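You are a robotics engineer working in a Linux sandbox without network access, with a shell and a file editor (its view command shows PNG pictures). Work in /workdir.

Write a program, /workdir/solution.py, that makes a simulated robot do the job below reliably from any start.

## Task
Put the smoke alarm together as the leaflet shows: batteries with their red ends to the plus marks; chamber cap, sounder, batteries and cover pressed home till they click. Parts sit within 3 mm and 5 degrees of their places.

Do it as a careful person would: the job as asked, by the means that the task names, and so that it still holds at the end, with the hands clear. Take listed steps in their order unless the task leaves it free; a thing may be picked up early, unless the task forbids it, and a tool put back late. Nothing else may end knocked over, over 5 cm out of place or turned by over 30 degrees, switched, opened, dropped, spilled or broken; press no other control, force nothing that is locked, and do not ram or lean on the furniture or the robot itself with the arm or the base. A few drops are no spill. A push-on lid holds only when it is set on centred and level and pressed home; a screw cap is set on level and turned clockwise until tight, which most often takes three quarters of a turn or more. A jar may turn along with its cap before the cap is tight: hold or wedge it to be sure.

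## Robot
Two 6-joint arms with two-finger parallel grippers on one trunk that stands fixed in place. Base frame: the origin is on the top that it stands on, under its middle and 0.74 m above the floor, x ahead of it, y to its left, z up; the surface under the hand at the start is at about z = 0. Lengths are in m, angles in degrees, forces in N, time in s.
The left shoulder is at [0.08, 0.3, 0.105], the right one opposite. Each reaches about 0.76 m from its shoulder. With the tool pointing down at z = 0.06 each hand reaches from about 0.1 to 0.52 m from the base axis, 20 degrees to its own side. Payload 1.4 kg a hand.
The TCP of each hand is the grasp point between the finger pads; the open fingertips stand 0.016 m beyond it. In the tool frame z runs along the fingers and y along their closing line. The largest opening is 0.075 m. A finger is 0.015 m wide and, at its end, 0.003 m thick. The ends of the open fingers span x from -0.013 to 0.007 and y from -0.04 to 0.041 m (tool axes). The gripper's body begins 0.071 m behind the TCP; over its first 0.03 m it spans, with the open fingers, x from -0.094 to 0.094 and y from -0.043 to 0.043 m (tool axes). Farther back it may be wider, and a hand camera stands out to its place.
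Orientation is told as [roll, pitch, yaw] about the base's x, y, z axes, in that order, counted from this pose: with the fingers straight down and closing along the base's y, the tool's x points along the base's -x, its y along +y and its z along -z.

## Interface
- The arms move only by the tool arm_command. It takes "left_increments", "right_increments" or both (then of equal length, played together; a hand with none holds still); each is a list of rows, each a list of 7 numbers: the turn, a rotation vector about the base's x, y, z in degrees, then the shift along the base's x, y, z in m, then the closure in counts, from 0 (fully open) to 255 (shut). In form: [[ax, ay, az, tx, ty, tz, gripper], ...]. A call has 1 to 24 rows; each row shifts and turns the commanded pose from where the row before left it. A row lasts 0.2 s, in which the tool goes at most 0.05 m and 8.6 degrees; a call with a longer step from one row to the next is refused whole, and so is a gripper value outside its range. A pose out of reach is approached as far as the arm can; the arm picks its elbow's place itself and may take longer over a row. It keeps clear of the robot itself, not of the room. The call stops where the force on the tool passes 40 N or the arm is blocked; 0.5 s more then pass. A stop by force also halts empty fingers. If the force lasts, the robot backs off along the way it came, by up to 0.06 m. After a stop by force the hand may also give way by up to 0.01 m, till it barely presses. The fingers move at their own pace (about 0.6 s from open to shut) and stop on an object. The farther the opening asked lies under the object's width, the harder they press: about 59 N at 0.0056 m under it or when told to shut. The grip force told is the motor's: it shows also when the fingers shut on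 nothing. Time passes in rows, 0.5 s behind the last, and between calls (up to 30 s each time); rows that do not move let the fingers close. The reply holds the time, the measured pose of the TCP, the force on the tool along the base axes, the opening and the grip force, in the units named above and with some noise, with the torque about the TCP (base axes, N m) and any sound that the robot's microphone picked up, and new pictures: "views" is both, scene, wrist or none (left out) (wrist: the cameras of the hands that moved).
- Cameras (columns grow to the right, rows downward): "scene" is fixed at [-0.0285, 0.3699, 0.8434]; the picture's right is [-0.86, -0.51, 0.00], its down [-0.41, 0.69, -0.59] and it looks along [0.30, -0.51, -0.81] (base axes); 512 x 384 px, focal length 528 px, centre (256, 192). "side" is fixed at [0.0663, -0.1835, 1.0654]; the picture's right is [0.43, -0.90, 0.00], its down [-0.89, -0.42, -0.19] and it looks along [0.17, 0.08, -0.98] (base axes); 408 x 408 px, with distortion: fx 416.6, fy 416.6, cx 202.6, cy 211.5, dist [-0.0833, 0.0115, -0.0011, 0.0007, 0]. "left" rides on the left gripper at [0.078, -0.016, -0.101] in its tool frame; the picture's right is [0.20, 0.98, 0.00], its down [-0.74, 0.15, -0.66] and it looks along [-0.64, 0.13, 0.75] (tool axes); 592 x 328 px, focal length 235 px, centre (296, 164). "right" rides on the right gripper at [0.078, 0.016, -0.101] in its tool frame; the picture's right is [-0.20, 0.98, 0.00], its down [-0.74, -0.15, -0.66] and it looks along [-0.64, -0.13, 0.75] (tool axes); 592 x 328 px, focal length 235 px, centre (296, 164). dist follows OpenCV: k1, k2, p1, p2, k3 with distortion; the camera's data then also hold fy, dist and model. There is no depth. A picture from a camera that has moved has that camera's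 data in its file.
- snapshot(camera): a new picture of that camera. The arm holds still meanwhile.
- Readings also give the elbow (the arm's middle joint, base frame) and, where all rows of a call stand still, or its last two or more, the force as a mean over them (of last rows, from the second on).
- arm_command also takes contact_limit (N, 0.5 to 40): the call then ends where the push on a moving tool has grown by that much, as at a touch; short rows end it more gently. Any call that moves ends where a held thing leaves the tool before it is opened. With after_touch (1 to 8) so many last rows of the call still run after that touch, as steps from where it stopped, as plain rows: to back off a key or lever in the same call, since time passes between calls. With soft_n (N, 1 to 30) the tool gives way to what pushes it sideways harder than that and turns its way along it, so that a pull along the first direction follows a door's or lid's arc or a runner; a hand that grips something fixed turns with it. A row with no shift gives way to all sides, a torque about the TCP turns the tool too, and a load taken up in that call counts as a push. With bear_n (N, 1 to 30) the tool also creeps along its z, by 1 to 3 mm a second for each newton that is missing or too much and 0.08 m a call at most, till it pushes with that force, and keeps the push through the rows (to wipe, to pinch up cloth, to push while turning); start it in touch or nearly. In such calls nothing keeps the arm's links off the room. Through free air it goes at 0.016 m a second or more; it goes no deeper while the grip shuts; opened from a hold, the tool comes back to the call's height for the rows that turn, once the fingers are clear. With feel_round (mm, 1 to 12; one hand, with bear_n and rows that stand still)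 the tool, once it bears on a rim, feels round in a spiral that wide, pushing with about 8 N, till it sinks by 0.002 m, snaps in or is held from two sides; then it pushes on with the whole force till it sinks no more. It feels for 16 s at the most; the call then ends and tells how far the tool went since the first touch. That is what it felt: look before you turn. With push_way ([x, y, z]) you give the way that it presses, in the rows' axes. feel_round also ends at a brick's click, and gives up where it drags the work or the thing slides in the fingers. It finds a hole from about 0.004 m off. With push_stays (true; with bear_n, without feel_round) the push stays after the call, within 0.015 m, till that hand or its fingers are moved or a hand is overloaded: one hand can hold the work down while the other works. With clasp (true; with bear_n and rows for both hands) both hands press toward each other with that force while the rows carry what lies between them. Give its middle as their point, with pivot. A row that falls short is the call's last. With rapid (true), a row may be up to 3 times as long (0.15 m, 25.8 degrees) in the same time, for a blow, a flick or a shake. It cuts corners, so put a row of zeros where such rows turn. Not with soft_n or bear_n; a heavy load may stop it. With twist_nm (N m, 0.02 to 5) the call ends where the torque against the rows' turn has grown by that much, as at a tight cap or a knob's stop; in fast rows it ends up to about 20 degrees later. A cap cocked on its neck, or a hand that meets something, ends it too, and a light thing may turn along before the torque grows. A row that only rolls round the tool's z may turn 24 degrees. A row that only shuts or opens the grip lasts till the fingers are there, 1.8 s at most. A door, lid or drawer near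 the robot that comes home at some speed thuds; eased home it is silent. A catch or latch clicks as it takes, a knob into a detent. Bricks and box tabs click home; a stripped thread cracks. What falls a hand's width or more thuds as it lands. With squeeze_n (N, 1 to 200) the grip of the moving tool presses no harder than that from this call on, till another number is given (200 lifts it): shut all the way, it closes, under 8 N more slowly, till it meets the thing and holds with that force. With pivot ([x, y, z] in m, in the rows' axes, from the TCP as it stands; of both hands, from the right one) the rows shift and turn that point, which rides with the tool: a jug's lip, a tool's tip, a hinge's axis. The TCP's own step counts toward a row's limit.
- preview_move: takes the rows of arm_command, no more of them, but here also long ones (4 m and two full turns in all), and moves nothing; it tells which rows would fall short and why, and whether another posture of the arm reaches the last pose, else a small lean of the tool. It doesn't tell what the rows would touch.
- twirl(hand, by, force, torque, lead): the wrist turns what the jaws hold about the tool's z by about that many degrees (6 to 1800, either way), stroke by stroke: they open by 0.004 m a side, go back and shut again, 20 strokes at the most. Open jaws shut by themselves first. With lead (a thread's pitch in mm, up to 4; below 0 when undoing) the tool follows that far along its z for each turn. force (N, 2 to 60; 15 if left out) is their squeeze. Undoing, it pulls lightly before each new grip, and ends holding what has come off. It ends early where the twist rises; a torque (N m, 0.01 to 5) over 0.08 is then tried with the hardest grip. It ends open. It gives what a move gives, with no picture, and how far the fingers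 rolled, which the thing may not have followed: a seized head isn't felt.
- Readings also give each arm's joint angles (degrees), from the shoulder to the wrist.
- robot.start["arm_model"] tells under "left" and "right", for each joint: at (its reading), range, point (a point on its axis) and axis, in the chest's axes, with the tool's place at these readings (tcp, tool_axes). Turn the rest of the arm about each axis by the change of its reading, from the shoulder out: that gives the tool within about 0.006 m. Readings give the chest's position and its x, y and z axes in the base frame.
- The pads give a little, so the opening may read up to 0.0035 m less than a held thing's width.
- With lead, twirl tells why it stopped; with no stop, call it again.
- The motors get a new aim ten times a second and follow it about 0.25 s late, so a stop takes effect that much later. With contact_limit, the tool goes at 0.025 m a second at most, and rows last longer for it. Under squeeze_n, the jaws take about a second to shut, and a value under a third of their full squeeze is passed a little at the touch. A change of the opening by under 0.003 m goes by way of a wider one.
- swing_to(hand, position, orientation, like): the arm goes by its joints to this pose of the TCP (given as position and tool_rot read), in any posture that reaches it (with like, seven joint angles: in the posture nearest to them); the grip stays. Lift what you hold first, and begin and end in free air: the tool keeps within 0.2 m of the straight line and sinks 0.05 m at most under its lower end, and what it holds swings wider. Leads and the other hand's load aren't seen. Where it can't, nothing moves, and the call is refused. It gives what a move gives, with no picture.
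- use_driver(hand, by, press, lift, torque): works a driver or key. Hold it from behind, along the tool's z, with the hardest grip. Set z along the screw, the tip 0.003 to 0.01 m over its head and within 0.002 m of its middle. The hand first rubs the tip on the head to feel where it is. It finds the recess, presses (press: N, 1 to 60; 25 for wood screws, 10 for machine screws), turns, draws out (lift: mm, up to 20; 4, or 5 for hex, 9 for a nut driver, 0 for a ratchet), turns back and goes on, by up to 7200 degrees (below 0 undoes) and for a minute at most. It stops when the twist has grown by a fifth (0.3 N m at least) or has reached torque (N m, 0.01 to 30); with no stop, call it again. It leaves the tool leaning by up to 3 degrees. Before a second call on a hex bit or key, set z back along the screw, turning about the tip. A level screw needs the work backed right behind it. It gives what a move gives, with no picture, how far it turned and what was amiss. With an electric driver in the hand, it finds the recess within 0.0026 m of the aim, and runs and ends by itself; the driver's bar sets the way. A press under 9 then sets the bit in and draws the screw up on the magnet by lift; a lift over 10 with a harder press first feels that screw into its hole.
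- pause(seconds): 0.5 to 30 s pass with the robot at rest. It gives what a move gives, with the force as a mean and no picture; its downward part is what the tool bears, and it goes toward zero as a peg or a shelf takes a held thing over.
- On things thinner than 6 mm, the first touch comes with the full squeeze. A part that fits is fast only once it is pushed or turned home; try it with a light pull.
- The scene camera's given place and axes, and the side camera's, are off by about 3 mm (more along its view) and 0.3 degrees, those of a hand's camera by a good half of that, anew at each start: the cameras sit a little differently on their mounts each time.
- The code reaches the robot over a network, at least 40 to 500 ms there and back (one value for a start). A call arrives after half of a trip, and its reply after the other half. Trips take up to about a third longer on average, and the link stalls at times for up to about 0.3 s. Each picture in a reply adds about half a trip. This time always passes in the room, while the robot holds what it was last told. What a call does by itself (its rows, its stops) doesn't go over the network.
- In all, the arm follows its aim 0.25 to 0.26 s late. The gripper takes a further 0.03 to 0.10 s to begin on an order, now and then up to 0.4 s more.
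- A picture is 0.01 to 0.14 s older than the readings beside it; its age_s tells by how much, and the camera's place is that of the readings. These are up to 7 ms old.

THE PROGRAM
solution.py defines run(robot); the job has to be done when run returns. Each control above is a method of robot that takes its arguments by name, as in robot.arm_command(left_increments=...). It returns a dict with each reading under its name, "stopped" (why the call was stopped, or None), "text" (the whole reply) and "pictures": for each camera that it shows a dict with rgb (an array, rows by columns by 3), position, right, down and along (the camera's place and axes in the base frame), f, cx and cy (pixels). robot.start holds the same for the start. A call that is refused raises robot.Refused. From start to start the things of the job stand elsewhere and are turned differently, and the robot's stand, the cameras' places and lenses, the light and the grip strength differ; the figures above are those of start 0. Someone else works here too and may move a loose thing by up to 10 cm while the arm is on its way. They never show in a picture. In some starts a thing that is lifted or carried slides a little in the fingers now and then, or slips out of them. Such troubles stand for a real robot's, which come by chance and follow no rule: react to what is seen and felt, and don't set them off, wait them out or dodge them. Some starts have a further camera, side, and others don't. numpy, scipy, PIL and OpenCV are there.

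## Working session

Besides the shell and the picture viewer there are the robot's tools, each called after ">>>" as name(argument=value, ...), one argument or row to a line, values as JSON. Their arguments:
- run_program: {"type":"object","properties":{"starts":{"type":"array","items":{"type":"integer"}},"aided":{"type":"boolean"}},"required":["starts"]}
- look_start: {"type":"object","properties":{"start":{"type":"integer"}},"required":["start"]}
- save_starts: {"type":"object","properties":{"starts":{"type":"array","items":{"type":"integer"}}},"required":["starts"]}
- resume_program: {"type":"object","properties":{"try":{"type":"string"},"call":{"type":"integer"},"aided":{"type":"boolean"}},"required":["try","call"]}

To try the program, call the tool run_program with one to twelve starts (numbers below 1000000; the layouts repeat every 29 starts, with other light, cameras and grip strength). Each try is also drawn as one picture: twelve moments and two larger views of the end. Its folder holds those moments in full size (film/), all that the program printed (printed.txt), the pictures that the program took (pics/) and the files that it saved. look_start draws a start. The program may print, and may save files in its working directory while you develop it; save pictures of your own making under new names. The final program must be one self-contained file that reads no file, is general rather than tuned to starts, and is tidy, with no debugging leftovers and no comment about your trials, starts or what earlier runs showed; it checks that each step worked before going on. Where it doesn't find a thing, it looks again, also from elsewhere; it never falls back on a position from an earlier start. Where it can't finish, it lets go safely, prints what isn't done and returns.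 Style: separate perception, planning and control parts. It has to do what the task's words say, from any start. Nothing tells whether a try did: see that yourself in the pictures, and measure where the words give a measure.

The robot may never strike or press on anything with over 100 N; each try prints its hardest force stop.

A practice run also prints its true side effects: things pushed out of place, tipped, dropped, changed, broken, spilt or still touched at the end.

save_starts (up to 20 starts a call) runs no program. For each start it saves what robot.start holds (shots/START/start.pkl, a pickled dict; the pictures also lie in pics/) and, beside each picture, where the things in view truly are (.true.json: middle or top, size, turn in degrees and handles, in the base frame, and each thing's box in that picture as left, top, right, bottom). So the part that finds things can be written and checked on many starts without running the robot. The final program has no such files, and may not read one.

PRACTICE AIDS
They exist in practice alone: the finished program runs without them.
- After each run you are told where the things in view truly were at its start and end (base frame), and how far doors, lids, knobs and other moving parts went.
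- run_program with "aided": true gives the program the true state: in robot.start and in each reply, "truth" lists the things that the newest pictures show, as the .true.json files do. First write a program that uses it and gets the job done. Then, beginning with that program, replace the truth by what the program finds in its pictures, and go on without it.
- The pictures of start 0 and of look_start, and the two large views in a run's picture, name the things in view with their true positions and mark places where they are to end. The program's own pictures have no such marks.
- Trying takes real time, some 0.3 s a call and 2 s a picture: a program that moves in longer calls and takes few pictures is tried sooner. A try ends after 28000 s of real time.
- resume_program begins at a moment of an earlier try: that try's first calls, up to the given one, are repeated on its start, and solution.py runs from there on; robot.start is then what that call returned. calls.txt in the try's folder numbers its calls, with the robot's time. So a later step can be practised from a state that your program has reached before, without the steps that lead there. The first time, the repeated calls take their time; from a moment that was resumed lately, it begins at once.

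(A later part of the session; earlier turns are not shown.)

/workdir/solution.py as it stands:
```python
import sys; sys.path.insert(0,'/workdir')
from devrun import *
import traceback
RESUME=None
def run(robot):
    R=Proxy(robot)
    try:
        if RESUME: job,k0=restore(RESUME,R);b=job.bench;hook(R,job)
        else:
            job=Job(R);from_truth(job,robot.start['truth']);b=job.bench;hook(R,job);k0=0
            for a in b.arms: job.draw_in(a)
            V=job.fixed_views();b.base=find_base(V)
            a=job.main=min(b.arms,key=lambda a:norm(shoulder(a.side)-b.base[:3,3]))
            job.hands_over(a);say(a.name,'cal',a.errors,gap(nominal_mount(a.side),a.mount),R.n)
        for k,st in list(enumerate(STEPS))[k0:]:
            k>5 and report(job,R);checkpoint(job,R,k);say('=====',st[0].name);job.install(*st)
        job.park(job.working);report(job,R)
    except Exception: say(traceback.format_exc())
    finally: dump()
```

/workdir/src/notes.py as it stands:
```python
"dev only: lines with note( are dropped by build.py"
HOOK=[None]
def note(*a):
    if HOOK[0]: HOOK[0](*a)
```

```bash
cd /workdir; ls; wc -l src/*.py devrun.py solution.py
```

```text
__pycache__
armlib.py
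ba0.py
ba1.py
ba2.py
cal0.py
cal1.py
cal2.py
cal3.py
det0.py
det1.py
det2.py
dev.txt
devrun.py
dv.py
fing.py
kin0.py
lv.py
pb.py
pics
runs
shots
solution.py
src
start0
t.py
t2.py
t3.py
t4.py
t5.py
t6.py
t7.py
tmp
tools.py
vis0.py
  248 src/a_geometry.py
  267 src/b_things.py
  411 src/c_perception.py
  374 src/d_planning.py
  184 src/e_control.py
  325 src/f_job.py
    4 src/notes.py
   59 devrun.py
   19 solution.py
 1891 total
```

```bash
cd /workdir; cat src/a_geometry.py src/b_things.py
```

```text
"""Assembles the smoke alarm with two arms and their wrist cameras.

Lengths are in mm and angles in degrees. Poses are 4 x 4 matrices.
"""
from functools import cached_property

import cv2
import numpy as np
from scipy.optimize import least_squares
from scipy.spatial import ConvexHull
from scipy.spatial.transform import Rotation

inv = np.linalg.inv
norm = np.linalg.norm
X, Y, Z = 0, 1, 2


class Setback(Exception):
    """A step did not work out."""


class Surprise(Setback):
    """Things turned out to lie otherwise than a plan took them to."""


# =============================================================================
# Geometry
# =============================================================================

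def pose(rotation=np.eye(3), position=(0, 0, 0)):
    rotation, position = np.asarray(rotation), np.asarray(position)
    T = np.zeros(np.broadcast_shapes(rotation.shape[:-2], position.shape[:-1]) + (4, 4))
    T[..., :3, :3], T[..., :3, 3], T[..., 3, 3] = rotation, position, 1
    return T


def shift(x=0, y=0, z=0):
    return pose(position=np.stack(np.broadcast_arrays(x, y, z), -1))


def turn(axis, angle):
    c, s = np.cos(np.radians(angle)), np.sin(np.radians(angle))
    T = np.zeros(np.shape(angle) + (4, 4)) + np.eye(4)
    i, j = (axis + 1) % 3, (axis + 2) % 3
    T[..., i, i], T[..., i, j], T[..., j, i], T[..., j, j] = c, -s, s, c
    return T


def standing(x, y, yaw=0, z=0):
    return shift(x, y, z) @ turn(Z, yaw)


def apply(T, points):
    points = np.asarray(points, float)
    moved = np.atleast_2d(points) @ np.swapaxes(T[..., :3, :3], -1, -2) + T[..., None, :3, 3]
    return moved[..., 0, :] if points.ndim == 1 else moved


def nudged(T, step):
    """T shifted by step[:3] and turned about its own origin by step[3:], in outer axes."""
    step = np.asarray(step, float)
    spin = Rotation.from_rotvec(step[..., 3:], degrees=True).as_matrix()
    return pose(spin @ T[..., :3, :3], T[..., :3, 3] + step[..., :3])


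def gap(A, B):
    """The step that nudges A into B."""
    spin = Rotation.from_matrix(B[..., :3, :3] @ np.swapaxes(A[..., :3, :3], -1, -2))
    return np.concatenate([B[..., :3, 3] - A[..., :3, 3], spin.as_rotvec(degrees=True)], -1)


def distance(A, B):
    return norm((A - B)[:3, 3])


def heading(vector):
    return np.degrees(np.arctan2(vector[..., 1], vector[..., 0]))


def wrapped(angle):
    return (angle + 180) % 360 - 180


class Solid:
    """A convex body with a colour."""

    def __init__(self, corners, colour=None, planes=None):
        self.corners, self.colour = np.asarray(corners, float), colour
        if planes is None:
            planes = np.unique(ConvexHull(self.corners).equations.round(5), axis=0)
        self.planes = planes

    def at(self, T):
        return Solid(apply(T, self.corners), self.colour, self.planes @ inv(T))

    def clearance(self, points):
        """How far the points lie outside; never more than the true distance."""
        return (points @ self.planes[:, :3].T + self.planes[:, 3]).max(-1)

    def entry(self, eye, points, margin=0.0):
        """The share of the way from the eye to each point at which the body begins, or inf."""
        start = self.planes[:, :3] @ eye + self.planes[:, 3] - margin
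        slope = (points - eye) @ self.planes[:, :3].T + 1e-9
        crossing = -start / slope
        enter = np.where(slope < 0, crossing, 0).max(-1)
        leave = np.where(slope > 0, crossing, np.inf).min(-1)
        return np.where(enter < leave, np.maximum(enter, 0), np.inf)


def block(xs, ys, zs, colour=None):
    return Solid([(x, y, z) for x in xs for y in ys for z in zs], colour)


def ring_points(radius, z, count, x=0.0, y=0.0):
    a = (np.arange(count) + 0.5) * 2 * np.pi / count
    return np.c_[x + radius * np.cos(a), y + radius * np.sin(a), np.full(count, z)]


def drum(radius, zs, colour=None, x=0.0, y=0.0):
    return Solid(np.vstack([ring_points(radius, z, 24, x, y) for z in zs]), colour)


def placed(solids, T):
    return [solid.at(T) for solid in solids]


def hidden(eye, points, solids, margin):
    covered = np.zeros(len(points), bool)
    for solid in solids:
        covered |= solid.entry(eye, points, margin) < 1
    return covered


# =============================================================================
# The robot
# =============================================================================

SIDES = {"left": -1, "right": 1}
DOWN = turn(Y, 180)
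UPPER_ARM, FOREARM, WRIST_DROP = 264.0, (245.0, 0.0, 60.0), 74.0
TCP_OFFSET = (44.0, 0.0, 166.2)
JOINT_LOW = np.array([-148, -88, 2, -88, 2, -118.0])
JOINT_HIGH = np.array([173, 118, 175, 88, 178, 118.0])
OPENING = 75.0
FINGERTIP = 16.0


def shoulder(side):
    return np.array([60.0, -300.0 * side, 105.0])


def link_poses(side, joints):
    """Poses of the upper arm, forearm, wrist, wrist centre and tool."""
    q = np.moveaxis(np.asarray(joints, float), -1, 0)
    upper = shift(*shoulder(side)) @ turn(Z, side * q[0]) @ shift(20) @ turn(Y, q[1])
    fore = upper @ shift(z=UPPER_ARM) @ turn(Y, q[2] - 90)
    wrist = fore @ shift(*FOREARM) @ turn(Y, q[3] - 90)
    centre = wrist @ shift(z=-WRIST_DROP) @ turn(X, -side * (q[4] - 90))
    tool = centre @ turn(Z, -side * q[5]) @ DOWN @ shift(*TCP_OFFSET)
    return upper, fore, wrist, centre, tool


def forward(side, joints):
    return link_poses(side, joints)[-1]


def inverse(side, tool):
    """Joint angles for tool poses, elbow up; the elbow's is nan where they are too far."""
    centre = apply(tool, -np.array(TCP_OFFSET)) - shoulder(side)
    swing = heading(centre)
    R = turn(Z, -swing) @ tool @ DOWN
    pitch = np.arctan2(R[..., 0, 2], R[..., 2, 2])
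    roll = np.degrees(np.arcsin(np.clip(-R[..., 1, 2], -1, 1)))
    spin = np.degrees(np.arctan2(R[..., 1, 0], R[..., 1, 1]))
    out = np.hypot(centre[..., 0], centre[..., 1]) - 20 + WRIST_DROP * np.sin(pitch)
    up = centre[..., 2] + WRIST_DROP * np.cos(pitch)
    fore = norm(FOREARM)
    cosine = (out ** 2 + up ** 2 - UPPER_ARM ** 2 - fore ** 2) / (2 * UPPER_ARM * fore)
    bend = np.arccos(np.where(np.abs(cosine) < 0.999, cosine, np.nan))
    lift = np.degrees(np.arctan2(out, up)
                      - np.arctan2(fore * np.sin(bend), UPPER_ARM + fore * np.cos(bend)))
    elbow = np.degrees(bend + np.arctan2(FOREARM[2], FOREARM[0]))
    return np.stack([side * swing, lift, elbow, np.degrees(pitch) + 180 - lift - elbow,
                     90 - side * roll, -side * spin], -1)


def joint_room(joints):
    """The least angle that is left to a joint's limit or to the stretched elbow."""
    room = np.minimum(joints - JOINT_LOW, JOINT_HIGH - joints)
    room[..., 2] -= 28
    return np.nan_to_num(room.min(-1), nan=-99.0)


def jacobian(side, joints):
    """Step of the tool for one degree of each joint, in columns."""
    return gap(forward(side, joints), forward(side, joints + 0.01 * np.eye(6))).T / 0.01


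def nominal_mount(side):
    """The wrist camera's pose in the tool frame."""
    mount = shift(77.8, 15.7, -101.0) @ turn(Z, 101.7) @ turn(X, -41.07)
    return np.diag([1, side, 1, 1]) @ mount @ np.diag([side, 1, 1, 1])


# A finger's corners: x, z and the thickness outward from its pad.
FINGER = np.array([(x, y, z) for x, z, thick in (
    (7, 16, 2), (0, 16, 2), (8.5, -9, 5), (-21, -7, 5), (8.5, -57, 24), (-46, -36, 12), (8.5, -66, 25), (-50, -66, 25))
    for y in (0, thick)])
FINGERS = {k: [Solid(corners * (1, k, 1)) for corners in (FINGER[:8], FINGER[4:])] for k in (-1, 1)}
PALM = block((-94, 14), (-62, 62), (-100, -59))


def hand_solids(opening):
    return [PALM] + [solid.at(shift(y=k * opening / 2)) for k in FINGERS for solid in FINGERS[k]]


def arm_balls(side, opening):
    """Balls (x, y, z, radius) that cover each link of link_poses, in its own frame."""
    fingers = [(x, k * (opening / 2 + y), z, radius) for k in (-1, 1) for x, y, z, radius in (
        (5, 1.5, 14, 2), (1, 1.5, 14, 2), (5, 2, 6, 3), (-5, 2, 6, 3), (4, 2, -3, 4), (-12, 2, -3, 4), (3, 4, -16, 6),
        (-10, 4, -16, 6), (-22, 4, -16, 6), (0, 7, -32, 10), (-28, 6, -32, 10), (-4, 12, -56, 15), (-40, 12, -56, 15))]
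    palm = [(x, y, -85, 26) for x in (-8, -70) for y in (-40, 0, 40)]
    camera = [(82, 16 * side, -112, 30), (40, 8 * side, -110, 25)]
    return [np.array(balls, float) for balls in (
        [(0, 0, z, 48) for z in (0, 66, 132, 198, 264)],
        [(0, 0, 0, 45), (60, 0, 55, 42), (120, 0, 60, 38), (180, 0, 60, 38), (245, 0, 60, 45)],
        [(30, 0, -25, 40), (75, 0, -70, 40), (30, 0, -74, 38)],
        [(0, 0, 0, 40), (0, 0, -45, 38)],
        fingers + palm + camera)]


def body_balls(side, joints, opening, load=np.zeros((0, 4))):
    """Centres, radii and link numbers of the balls that cover an arm and its load."""
    groups = arm_balls(side, opening)
    groups[-1] = np.vstack([groups[-1], load])
    centres = [apply(T, balls[:, :3]) for T, balls in zip(link_poses(side, joints), groups)]
    links = np.repeat(np.arange(len(groups)), [len(balls) for balls in groups])
    return np.concatenate(centres, -2), np.vstack(groups)[:, 3], links


def arm_solids(side, joints, opening):
    """Convex bodies round the links of an arm, to tell what it hides."""
    centres, radii, links = body_balls(side, joints, opening)
    spokes = np.array([(x, y, z) for x in (-1, 0, 1) for y in (-1, 0, 1) for z in (-1, 0, 1) if x or y or z])
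    shells = centres[:, None] + radii[:, None, None] * spokes / norm(spokes, axis=1)[:, None]
    groups = [links == 0, links == 1, (links == 2) | (links == 3), (links == 4) & (radii > 20)]
    return ([Solid(shells[group].reshape(-1, 3)) for group in groups]
            + placed(hand_solids(opening), forward(side, joints)))
from a_geometry import *  # BUILD-DROP


# =============================================================================
# What the things look like
# =============================================================================
# An outline is an array with one row for each sample of an edge: its point, the
# edge's direction, a direction across it, and weights on red, green and blue that
# grow that way (all zero where any change of colour will do).

ANY, LIGHTER, GREENER, REDDER, BLUER, WOODIER, BROWNER = (
    (0, 0, 0), (0, 1, 0), (-0.7, 1, -0.3), (1, -1, 0), (0, 0, 1), (0.7, 0.3, -1), (0.7, 0, -1))


def samples(points, along, across, change):
    return np.hstack(np.broadcast_arrays(points, along, across, change)).astype(float)


def line(start, end, across, count, change=ANY, spare=0.12):
    start, way = np.array(start, float), np.subtract(end, start)
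    points = start + way * np.linspace(spare, 1 - spare, count)[:, None]
    return samples(points, way / norm(way), across, change)


def rectangle(x, y, half_x, half_y, z, count, change=ANY, spare=0.12):
    """Its colour change is the one met going outward."""
    corners = [(x + a * half_x, y + b * half_y, z) for a, b in ((1, -1), (1, 1), (-1, 1), (-1, -1))]
    ways = ((1, 0, 0), (0, 1, 0), (-1, 0, 0), (0, -1, 0))
    return np.vstack([line(corners[k], corners[(k + 1) % 4], ways[k], count, change, spare)
                      for k in range(4)])


def circle(radius, z, count, change=ANY, x=0.0, y=0.0):
    """Its colour change is the one met going outward."""
    out = ring_points(1, 0, count)
    return samples(out * radius + (x, y, z), np.cross((0, 0, 1), out), out, change)


def facing(outline, eye):
    return ((eye - outline[:, :3]) * outline[:, 6:9]).sum(1) > 0


def near(outline, eye):
    return outline[facing(outline, eye)]


def far(outline, eye):
    return outline[~facing(outline, eye)]


def flanks(radius, zs, eye, count, change=ANY, x=0.0, y=0.0):
    """The two lines along which an upright cylinder stands out from what lies behind it."""
    way = eye - (x, y, 0)
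    spread = np.degrees(np.arccos(min(1, radius / norm(way[:2]))))
    outs = [turn(Z, heading(way) + k * spread)[:3, X] for k in (-1, 1)]
    return np.vstack([line(*[out * radius + (x, y, z) for z in zs], out, count, change) for out in outs])


def silhouette(radius, zs, eye, count, change=ANY, x=0.0, y=0.0):
    return np.vstack([near(circle(radius, zs[0], count, change, x, y), eye),
                      far(circle(radius, zs[1], count, change, x, y), eye),
                      flanks(radius, zs, eye, int((zs[1] - zs[0]) / 3), change, x, y)])


def moved(outline, T):
    R = T[:3, :3].T
    return np.hstack([apply(T, outline[:, :3]), outline[:, 3:6] @ R, outline[:, 6:9] @ R, outline[:, 9:]])


def less(change):
    return -np.array(change)


class Thing:
    """A rigid thing: its coloured solids and its outline as seen from an eye in its own frame."""

    def __init__(self, name, solids, outline=None, round=False):
        self.name, self.solids, self.outline, self.round = name, solids, outline, round
        self.corners = np.vstack([np.zeros(3)] + [solid.corners for solid in solids])
        self.height, self.radius = self.corners[:, Z].max(), norm(self.corners[:, :2], axis=1).max()


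def fingers_outline(eye):
    edges = []
    for k in (-1, 1):
        for start, end, across, count in (
                ((8.5, 1.4, 11.1), (8.5, 4.9, -8), (0, k, 0), 12), ((8.5, 5, -12), (8.4, 21, -50), (0, k, 0), 12),
                ((8.5, 0.6, 11.1), (8.5, 2.4, 11.1), (0, 0, 1), 4), ((-4.6, -1, 10), (-20.1, -0.7, -7), (-1, 0, 0), 8),
                ((-21.9, -0.4, -9), (-45.8, 1.2, -36), (-1, 0, 0), 8)):
            edges.append(line(*(np.array([start, end]) + (0, OPENING / 2, 0)) * (1, k, 1), across, count))
    return np.vstack(edges)


OPEN_FINGERS = Thing("fingers", [], fingers_outline)

# The base: origin on the table under the middle of the white dish, plus marks toward -y.
BOARD_HALF, BOARD_TOP, FLANGE, FLOOR, RIM, BAY_X = (87.2, 109.1), 18.3, 22.3, 27.7, 30.8, 44.0
PINS = ((-15, -12), (15, 46))
BOLTS = [(x, y) for x in (-73, 73) for y in (-94.9, 94.9)]


def base_outline(eye):
    rim = circle(66.8, RIM, 90, less(BLUER))
    steepness = ((rim[:, :3] - eye) * rim[:, 6:9]).sum(1) / (eye[Z] - RIM)
    edges = [far(rectangle(0, 0, *BOARD_HALF, BOARD_TOP, 36, less(WOODIER), 0.04), eye),
             near(rectangle(0, 0, *BOARD_HALF, 0.4, 16, less(WOODIER), 0.04), eye), rim[steepness > 0.45],
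             far(circle(71.4, FLANGE, 90, WOODIER), eye), near(circle(71.4, BOARD_TOP, 90, WOODIER), eye)]
    edges += [far(circle(5.1, 23.3, 6, WOODIER, x, y), eye) for x, y in BOLTS] * 3
    for x in (-BAY_X, BAY_X):
        strip = np.vstack([rectangle(x, -10, 5.8, 6, FLOOR, 5, LIGHTER), rectangle(x, 5, 5.8, 9, FLOOR, 7, LIGHTER)])
        plus = rectangle(np.copysign(38.27, x), -36.45, 5.3, 5.3, FLOOR, 5, LIGHTER)
        edges += [strip[strip[:, 6] != 0], plus, line((x - 6, -3.1, FLOOR), (x + 6, -3.1, FLOOR), (0, -1, 0), 5, REDDER)]
    return np.vstack(edges)


BASE = Thing("base", [block((-87.2, 87.2), (-109.1, 109.1), (0, BOARD_TOP), "wood"),
                      drum(69, (BOARD_TOP, FLOOR - 0.2), "white")]
             + [block((x - 10, x + 10), (y - 3, y + 3), (FLOOR, 40)) for x in (-BAY_X, BAY_X) for y in (-17.6, 17.6)]
             + [block((x - 6, x + 6), (y - 2, y + 2), (FLOOR, 45)) for x in (-BAY_X, BAY_X) for y in (-26.5, 26.5)]
             + [block((x - 6, x + 6), (-15, 15), (FLOOR - 1, FLOOR)) for x in (-BAY_X, BAY_X)]
             + [drum(2.4, (FLOOR, 40), x=x, y=y) for x, y in PINS], base_outline)


def tool_down(yaw, pitch=0):
    """The tool's orientation; a positive pitch swings the fingers away from the camera."""
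    return turn(Z, yaw) @ turn(Y, -np.asarray(pitch)) @ DOWN


class Grip:
    """A way to hold a part: where the fingertips go, how wide it is there, and how the tool stands.

    A rough grip serves only to move the part to another place on the table.
    """

    def __init__(self, tips, width, yaw, pitch, rough):
        self.tips, self.width, self.rough = np.array(tips, float), width, rough
        self.T = shift(*tips) @ tool_down(yaw, pitch) @ shift(-3, 0, -FINGERTIP)
        self.cost = 0.3 * abs(pitch) + 2 * rough


def grips(tips, width, yaws=(0,), rough=False):
    return [Grip(tips, width, yaw, pitch, rough or abs(pitch) > 20) for yaw in yaws for pitch in range(-30, 31, 10)]


class Part(Thing):
    """A part of the alarm, with its origin under its middle, and how it is handled.

    lead_in: how far over its seat it first meets something; catch: how far over its seat
    it may come to rest when it has found its way in.
    """

    def __init__(self, name, solids, outline, grips, lead_in, catch, clicks=False, round=True):
        super().__init__(name, solids, outline, round)
        self.grips, self.lead_in, self.catch, self.clicks = grips, lead_in, catch, clicks
        self.spins = turn(Z, np.arange(0, 360, 15 if round else 360))
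        self.on_any_ground = Thing(name, solids, lambda eye: outline(eye) * np.repeat((1, 0), (9, 3)))


CHAMBER_Y, POST_Y = -32.0, 32.0
CHIPS = ((-16, 14.45, 3.5), (-15, 1.45, 4.5), (14, 8.45, 5.5), (15, -4.55, 2.5))


def circuit_outline(eye):
    return np.vstack([far(rectangle(0, 0, 21, 53, 2, 22, less(GREENER), 0.05), eye),
                      near(rectangle(0, 0, 21, 53, 1.5, 22, less(GREENER), 0.05), eye),
                      *[circle(3.05, 2, 10, GREENER, x, y) for x, y in PINS],
                      circle(12.3, 26, 36, LIGHTER, y=CHAMBER_Y), far(circle(15.5, 24, 30, y=CHAMBER_Y), eye),
                      near(circle(18.7, 2, 30, GREENER, y=CHAMBER_Y), eye),
                      far(rectangle(0, 0, 7.05, 7.05, 6.2, 4, GREENER), eye),
                      far(circle(4.9, 6.8, 16, less(REDDER), y=POST_Y), eye)]
                     + [rectangle(x, y, 2, half, 3.1, 2, GREENER, 0.3) for x, y, half in CHIPS])


CIRCUIT = Part("circuit board",
               [block((-21, 21), (-53, 53), (0, 2), "green"), drum(15.5, (2, 24), "dark", y=CHAMBER_Y),
                drum(13.5, (24, 26), "dark", y=CHAMBER_Y), drum(18.7, (2, 7), "dark", y=CHAMBER_Y),
                block((-7, 7), (-7, 7), (2, 6.2)), drum(3.5, (6, 17)), drum(4.9, (2, 7), y=POST_Y)],
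               circuit_outline,
               grips((0, CHAMBER_Y, 12), 31, np.r_[45:136:15, -135:-44:15])
               + grips((0, CHAMBER_Y, 18), 31, np.r_[-30:31:15, 150:211:15], rough=True),
               lead_in=9, catch=4, round=False)


def screen_outline(eye):
    return np.vstack([near(circle(18.95, 0, 50, BROWNER), eye), far(circle(18.9, 9.4, 50, BROWNER), eye),
                      circle(16, 9.7, 50, less(BROWNER))])


SCREEN = Part("insect screen", [drum(18.9, (0, 9), "dark"), drum(18.9, (9, 9.5), "glint"), drum(15.5, (9, 9.6))],
              screen_outline, grips((0, 0, 2), 38), lead_in=19, catch=6)

CAP = Part("chamber cap", [drum(18.8, (0, 10.7), "dark"), drum(17.5, (10, 12), "dark")],
           lambda eye: silhouette(18.9, (0, 10.75), eye, 60, (1.4, 0.6, -2)), grips((0, 0, 3.5), 38), lead_in=10, catch=5, clicks=True)

SOUNDER = Part("sounder", [drum(15, (0, 15), "cream"), drum(14, (15, 16), "cream"), drum(3.9, (15, 16.1))],
               lambda eye: np.vstack([silhouette(15.05, (0, 14.95), eye, 50), circle(3.87, 16.15, 20, BLUER)]),
               grips((0, 0, 4), 30), lead_in=6, catch=3.5, clicks=True)

PLUNGER = Part("plunger", [drum(8, (0, 41), "red"), drum(6.3, (41, 43), "red")],
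               lambda eye: silhouette(8, (0, 41), eye, 30, less(REDDER)), grips((0, 0, 22), 16), lead_in=11, catch=5)

# A battery lies along its y, with the red end toward -y.
CELL_AXES = shift(z=7.3) @ turn(X, 90)


def battery_outline(eye):
    eye = apply(inv(CELL_AXES), eye)
    ends = [(11.8, (1, 0, -1), near), (23.75, less(REDDER), near), (-23.75, (-1, 0, 1), near if eye[Z] > -24 else far)]
    edges = [flanks(7.3, (-23, 11), eye, 14, less(BLUER)), flanks(7.3, (12, 23), eye, 4, less(REDDER))]
    for z, change, seen in ends + [(23.75, (1, 0, -1), far)] * int(eye[Z] > 24):
        edges.append(seen(circle(7.3, z, 24, change), eye))
        edges[-1][:, 6:9] = (0, 0, 1)
    return moved(np.vstack(edges), CELL_AXES)


BATTERY = Part("battery", placed([drum(7.3, (-23.75, 11.8), "blue"), drum(7.3, (11.8, 23.75), "red")], CELL_AXES),
               battery_outline,
               grips((0, 0, 2.5), 14.5, (-90, 90)) + grips((0, -1, 3), 50, (0, 180), rough=True)
               + grips((0, -13, 2.5), 14.5, (-90, 90), rough=True) + grips((0, 13, 2.5), 14.5, (-90, 90), rough=True),
               lead_in=15, catch=9, clicks=True, round=False)


def cover_outline(eye):
    top = circle(71, 37.8, 100, less(BLUER))
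    return np.vstack([top if norm(eye[:2]) < 90 else far(top, eye),
                      far(circle(26.9, 52.2, 50, less(LIGHTER)), eye), near(circle(9.05, 54, 24, LIGHTER), eye)])


COVER = Part("cover", [drum(71, (0, 30)), drum(71, (30, 37.8), "white"), drum(69, (37, 40), "white"),
                       drum(26.9, (40, 52), "white"), drum(25, (52, 53.9), "white"), drum(9, (53, 54))],
             cover_outline, grips((0, 0, 42), 54), lead_in=12, catch=6.5, clicks=True)

# The steps of the leaflet: each part, and its seat on the base or on the circuit board.
STEPS = ((CIRCUIT, BASE, (0, 0, 30.7)), (SCREEN, CIRCUIT, (0, CHAMBER_Y, 7)), (CAP, CIRCUIT, (0, CHAMBER_Y, 16.5)),
         (SOUNDER, CIRCUIT, (0, POST_Y, 2)), (PLUNGER, CIRCUIT, (0, 0, 6.2)),
         (BATTERY, BASE, (BAY_X, 1, 29.8)), (BATTERY, BASE, (-BAY_X, 1, 29.8)), (COVER, BASE, (0, 0, FLANGE)))

# The leaflet leans on an easel that faces its -x. The sheet's own x runs up its slope.
SHEET = shift(-96.4, 0, 5.4) @ turn(Y, -60)


def leaflet_outline(eye):
    return moved(np.vstack([line((0, -210.4, 0), (0, 210.4, 0), (1, 0, 0), 40, LIGHTER, 0.02)]
                           + [line((0, y, 0), (297, y, 0), (0, -y / 210, 0), 24, LIGHTER, 0.02) for y in (-210.4, 210.4)]), SHEET)


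LEAFLET = Thing("leaflet", [Solid([(x, y, z) for y in (-210, 210) for x, z in ((-96, 0), (-96, 5), (54, 265), (97, 0))])],
                leaflet_outline)

# Fields on the sheet: from and to along x, from and to along y, and whether they are light or dark.
PRINT = ((2, 9, -205, 205, 1), (12, 85, 162, 205, 1), (12, 75, -52, 40, 1), (12, 85, -205, -150, 1), (275, 292, -205, -15, 1),
         (14, 76, -141, -60, -1), (18, 72, 60, 140, -1), (200, 248, 110, 185, -1), (186, 228, -198, -4, -1),
         (98, 138, 4, 196, -1), (-8, -30, -205, -70, -1), (-8, -30, -70, 70, -1), (-8, -30, 70, 205, -1))

BATTERY_REST = Thing("battery rest", [block((-34, 34), (-35, 35), (0, 6), "dark"), block((-25, 25), (-28, 28), (6, 11), "dark")])

# The loose things in the order in which they are looked for: their main colour, the size
# and the height of its patch, and the least rating that counts as a find.
HALLMARKS = {COVER: ("white", 65, 38, 0.42), BATTERY: ("blue", 12, 10, 0.36), CIRCUIT: ("green", 30, 2, 0.36),
             BATTERY_REST: ("dark", 38, 6, 0.48), SOUNDER: ("cream", 15, 11, 0.38), PLUNGER: ("red", 12, 25, 0.5),
             SCREEN: ("glint", 26, 9, 0.475), CAP: ("dark", 19, 9, 0.44)}

# The surroundings in the frame of the base, and the robot's fixed parts in its own.
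ANY_EASEL = Solid([(x, y, z) for y in (-370, 370) for x, z in ((105, 0), (220, 267), (425, 267), (425, 0))])
WALLS = [block((425, 900), (-2000, 2000), (0, 2000)), block((-2000, 2000), (610, 900), (0, 2000))]
ROBOT_FEET = [drum(60, (0, 70)), Solid(np.vstack([ring_points(42, 60, 8), ring_points(52, 600, 8, x=-220)]))] + [
    solid for y in (-300, 300) for solid in (drum(44, (0, 110), x=60, y=y), block((24, 96), (y - 100, y + 100), (0, 2)))]
```

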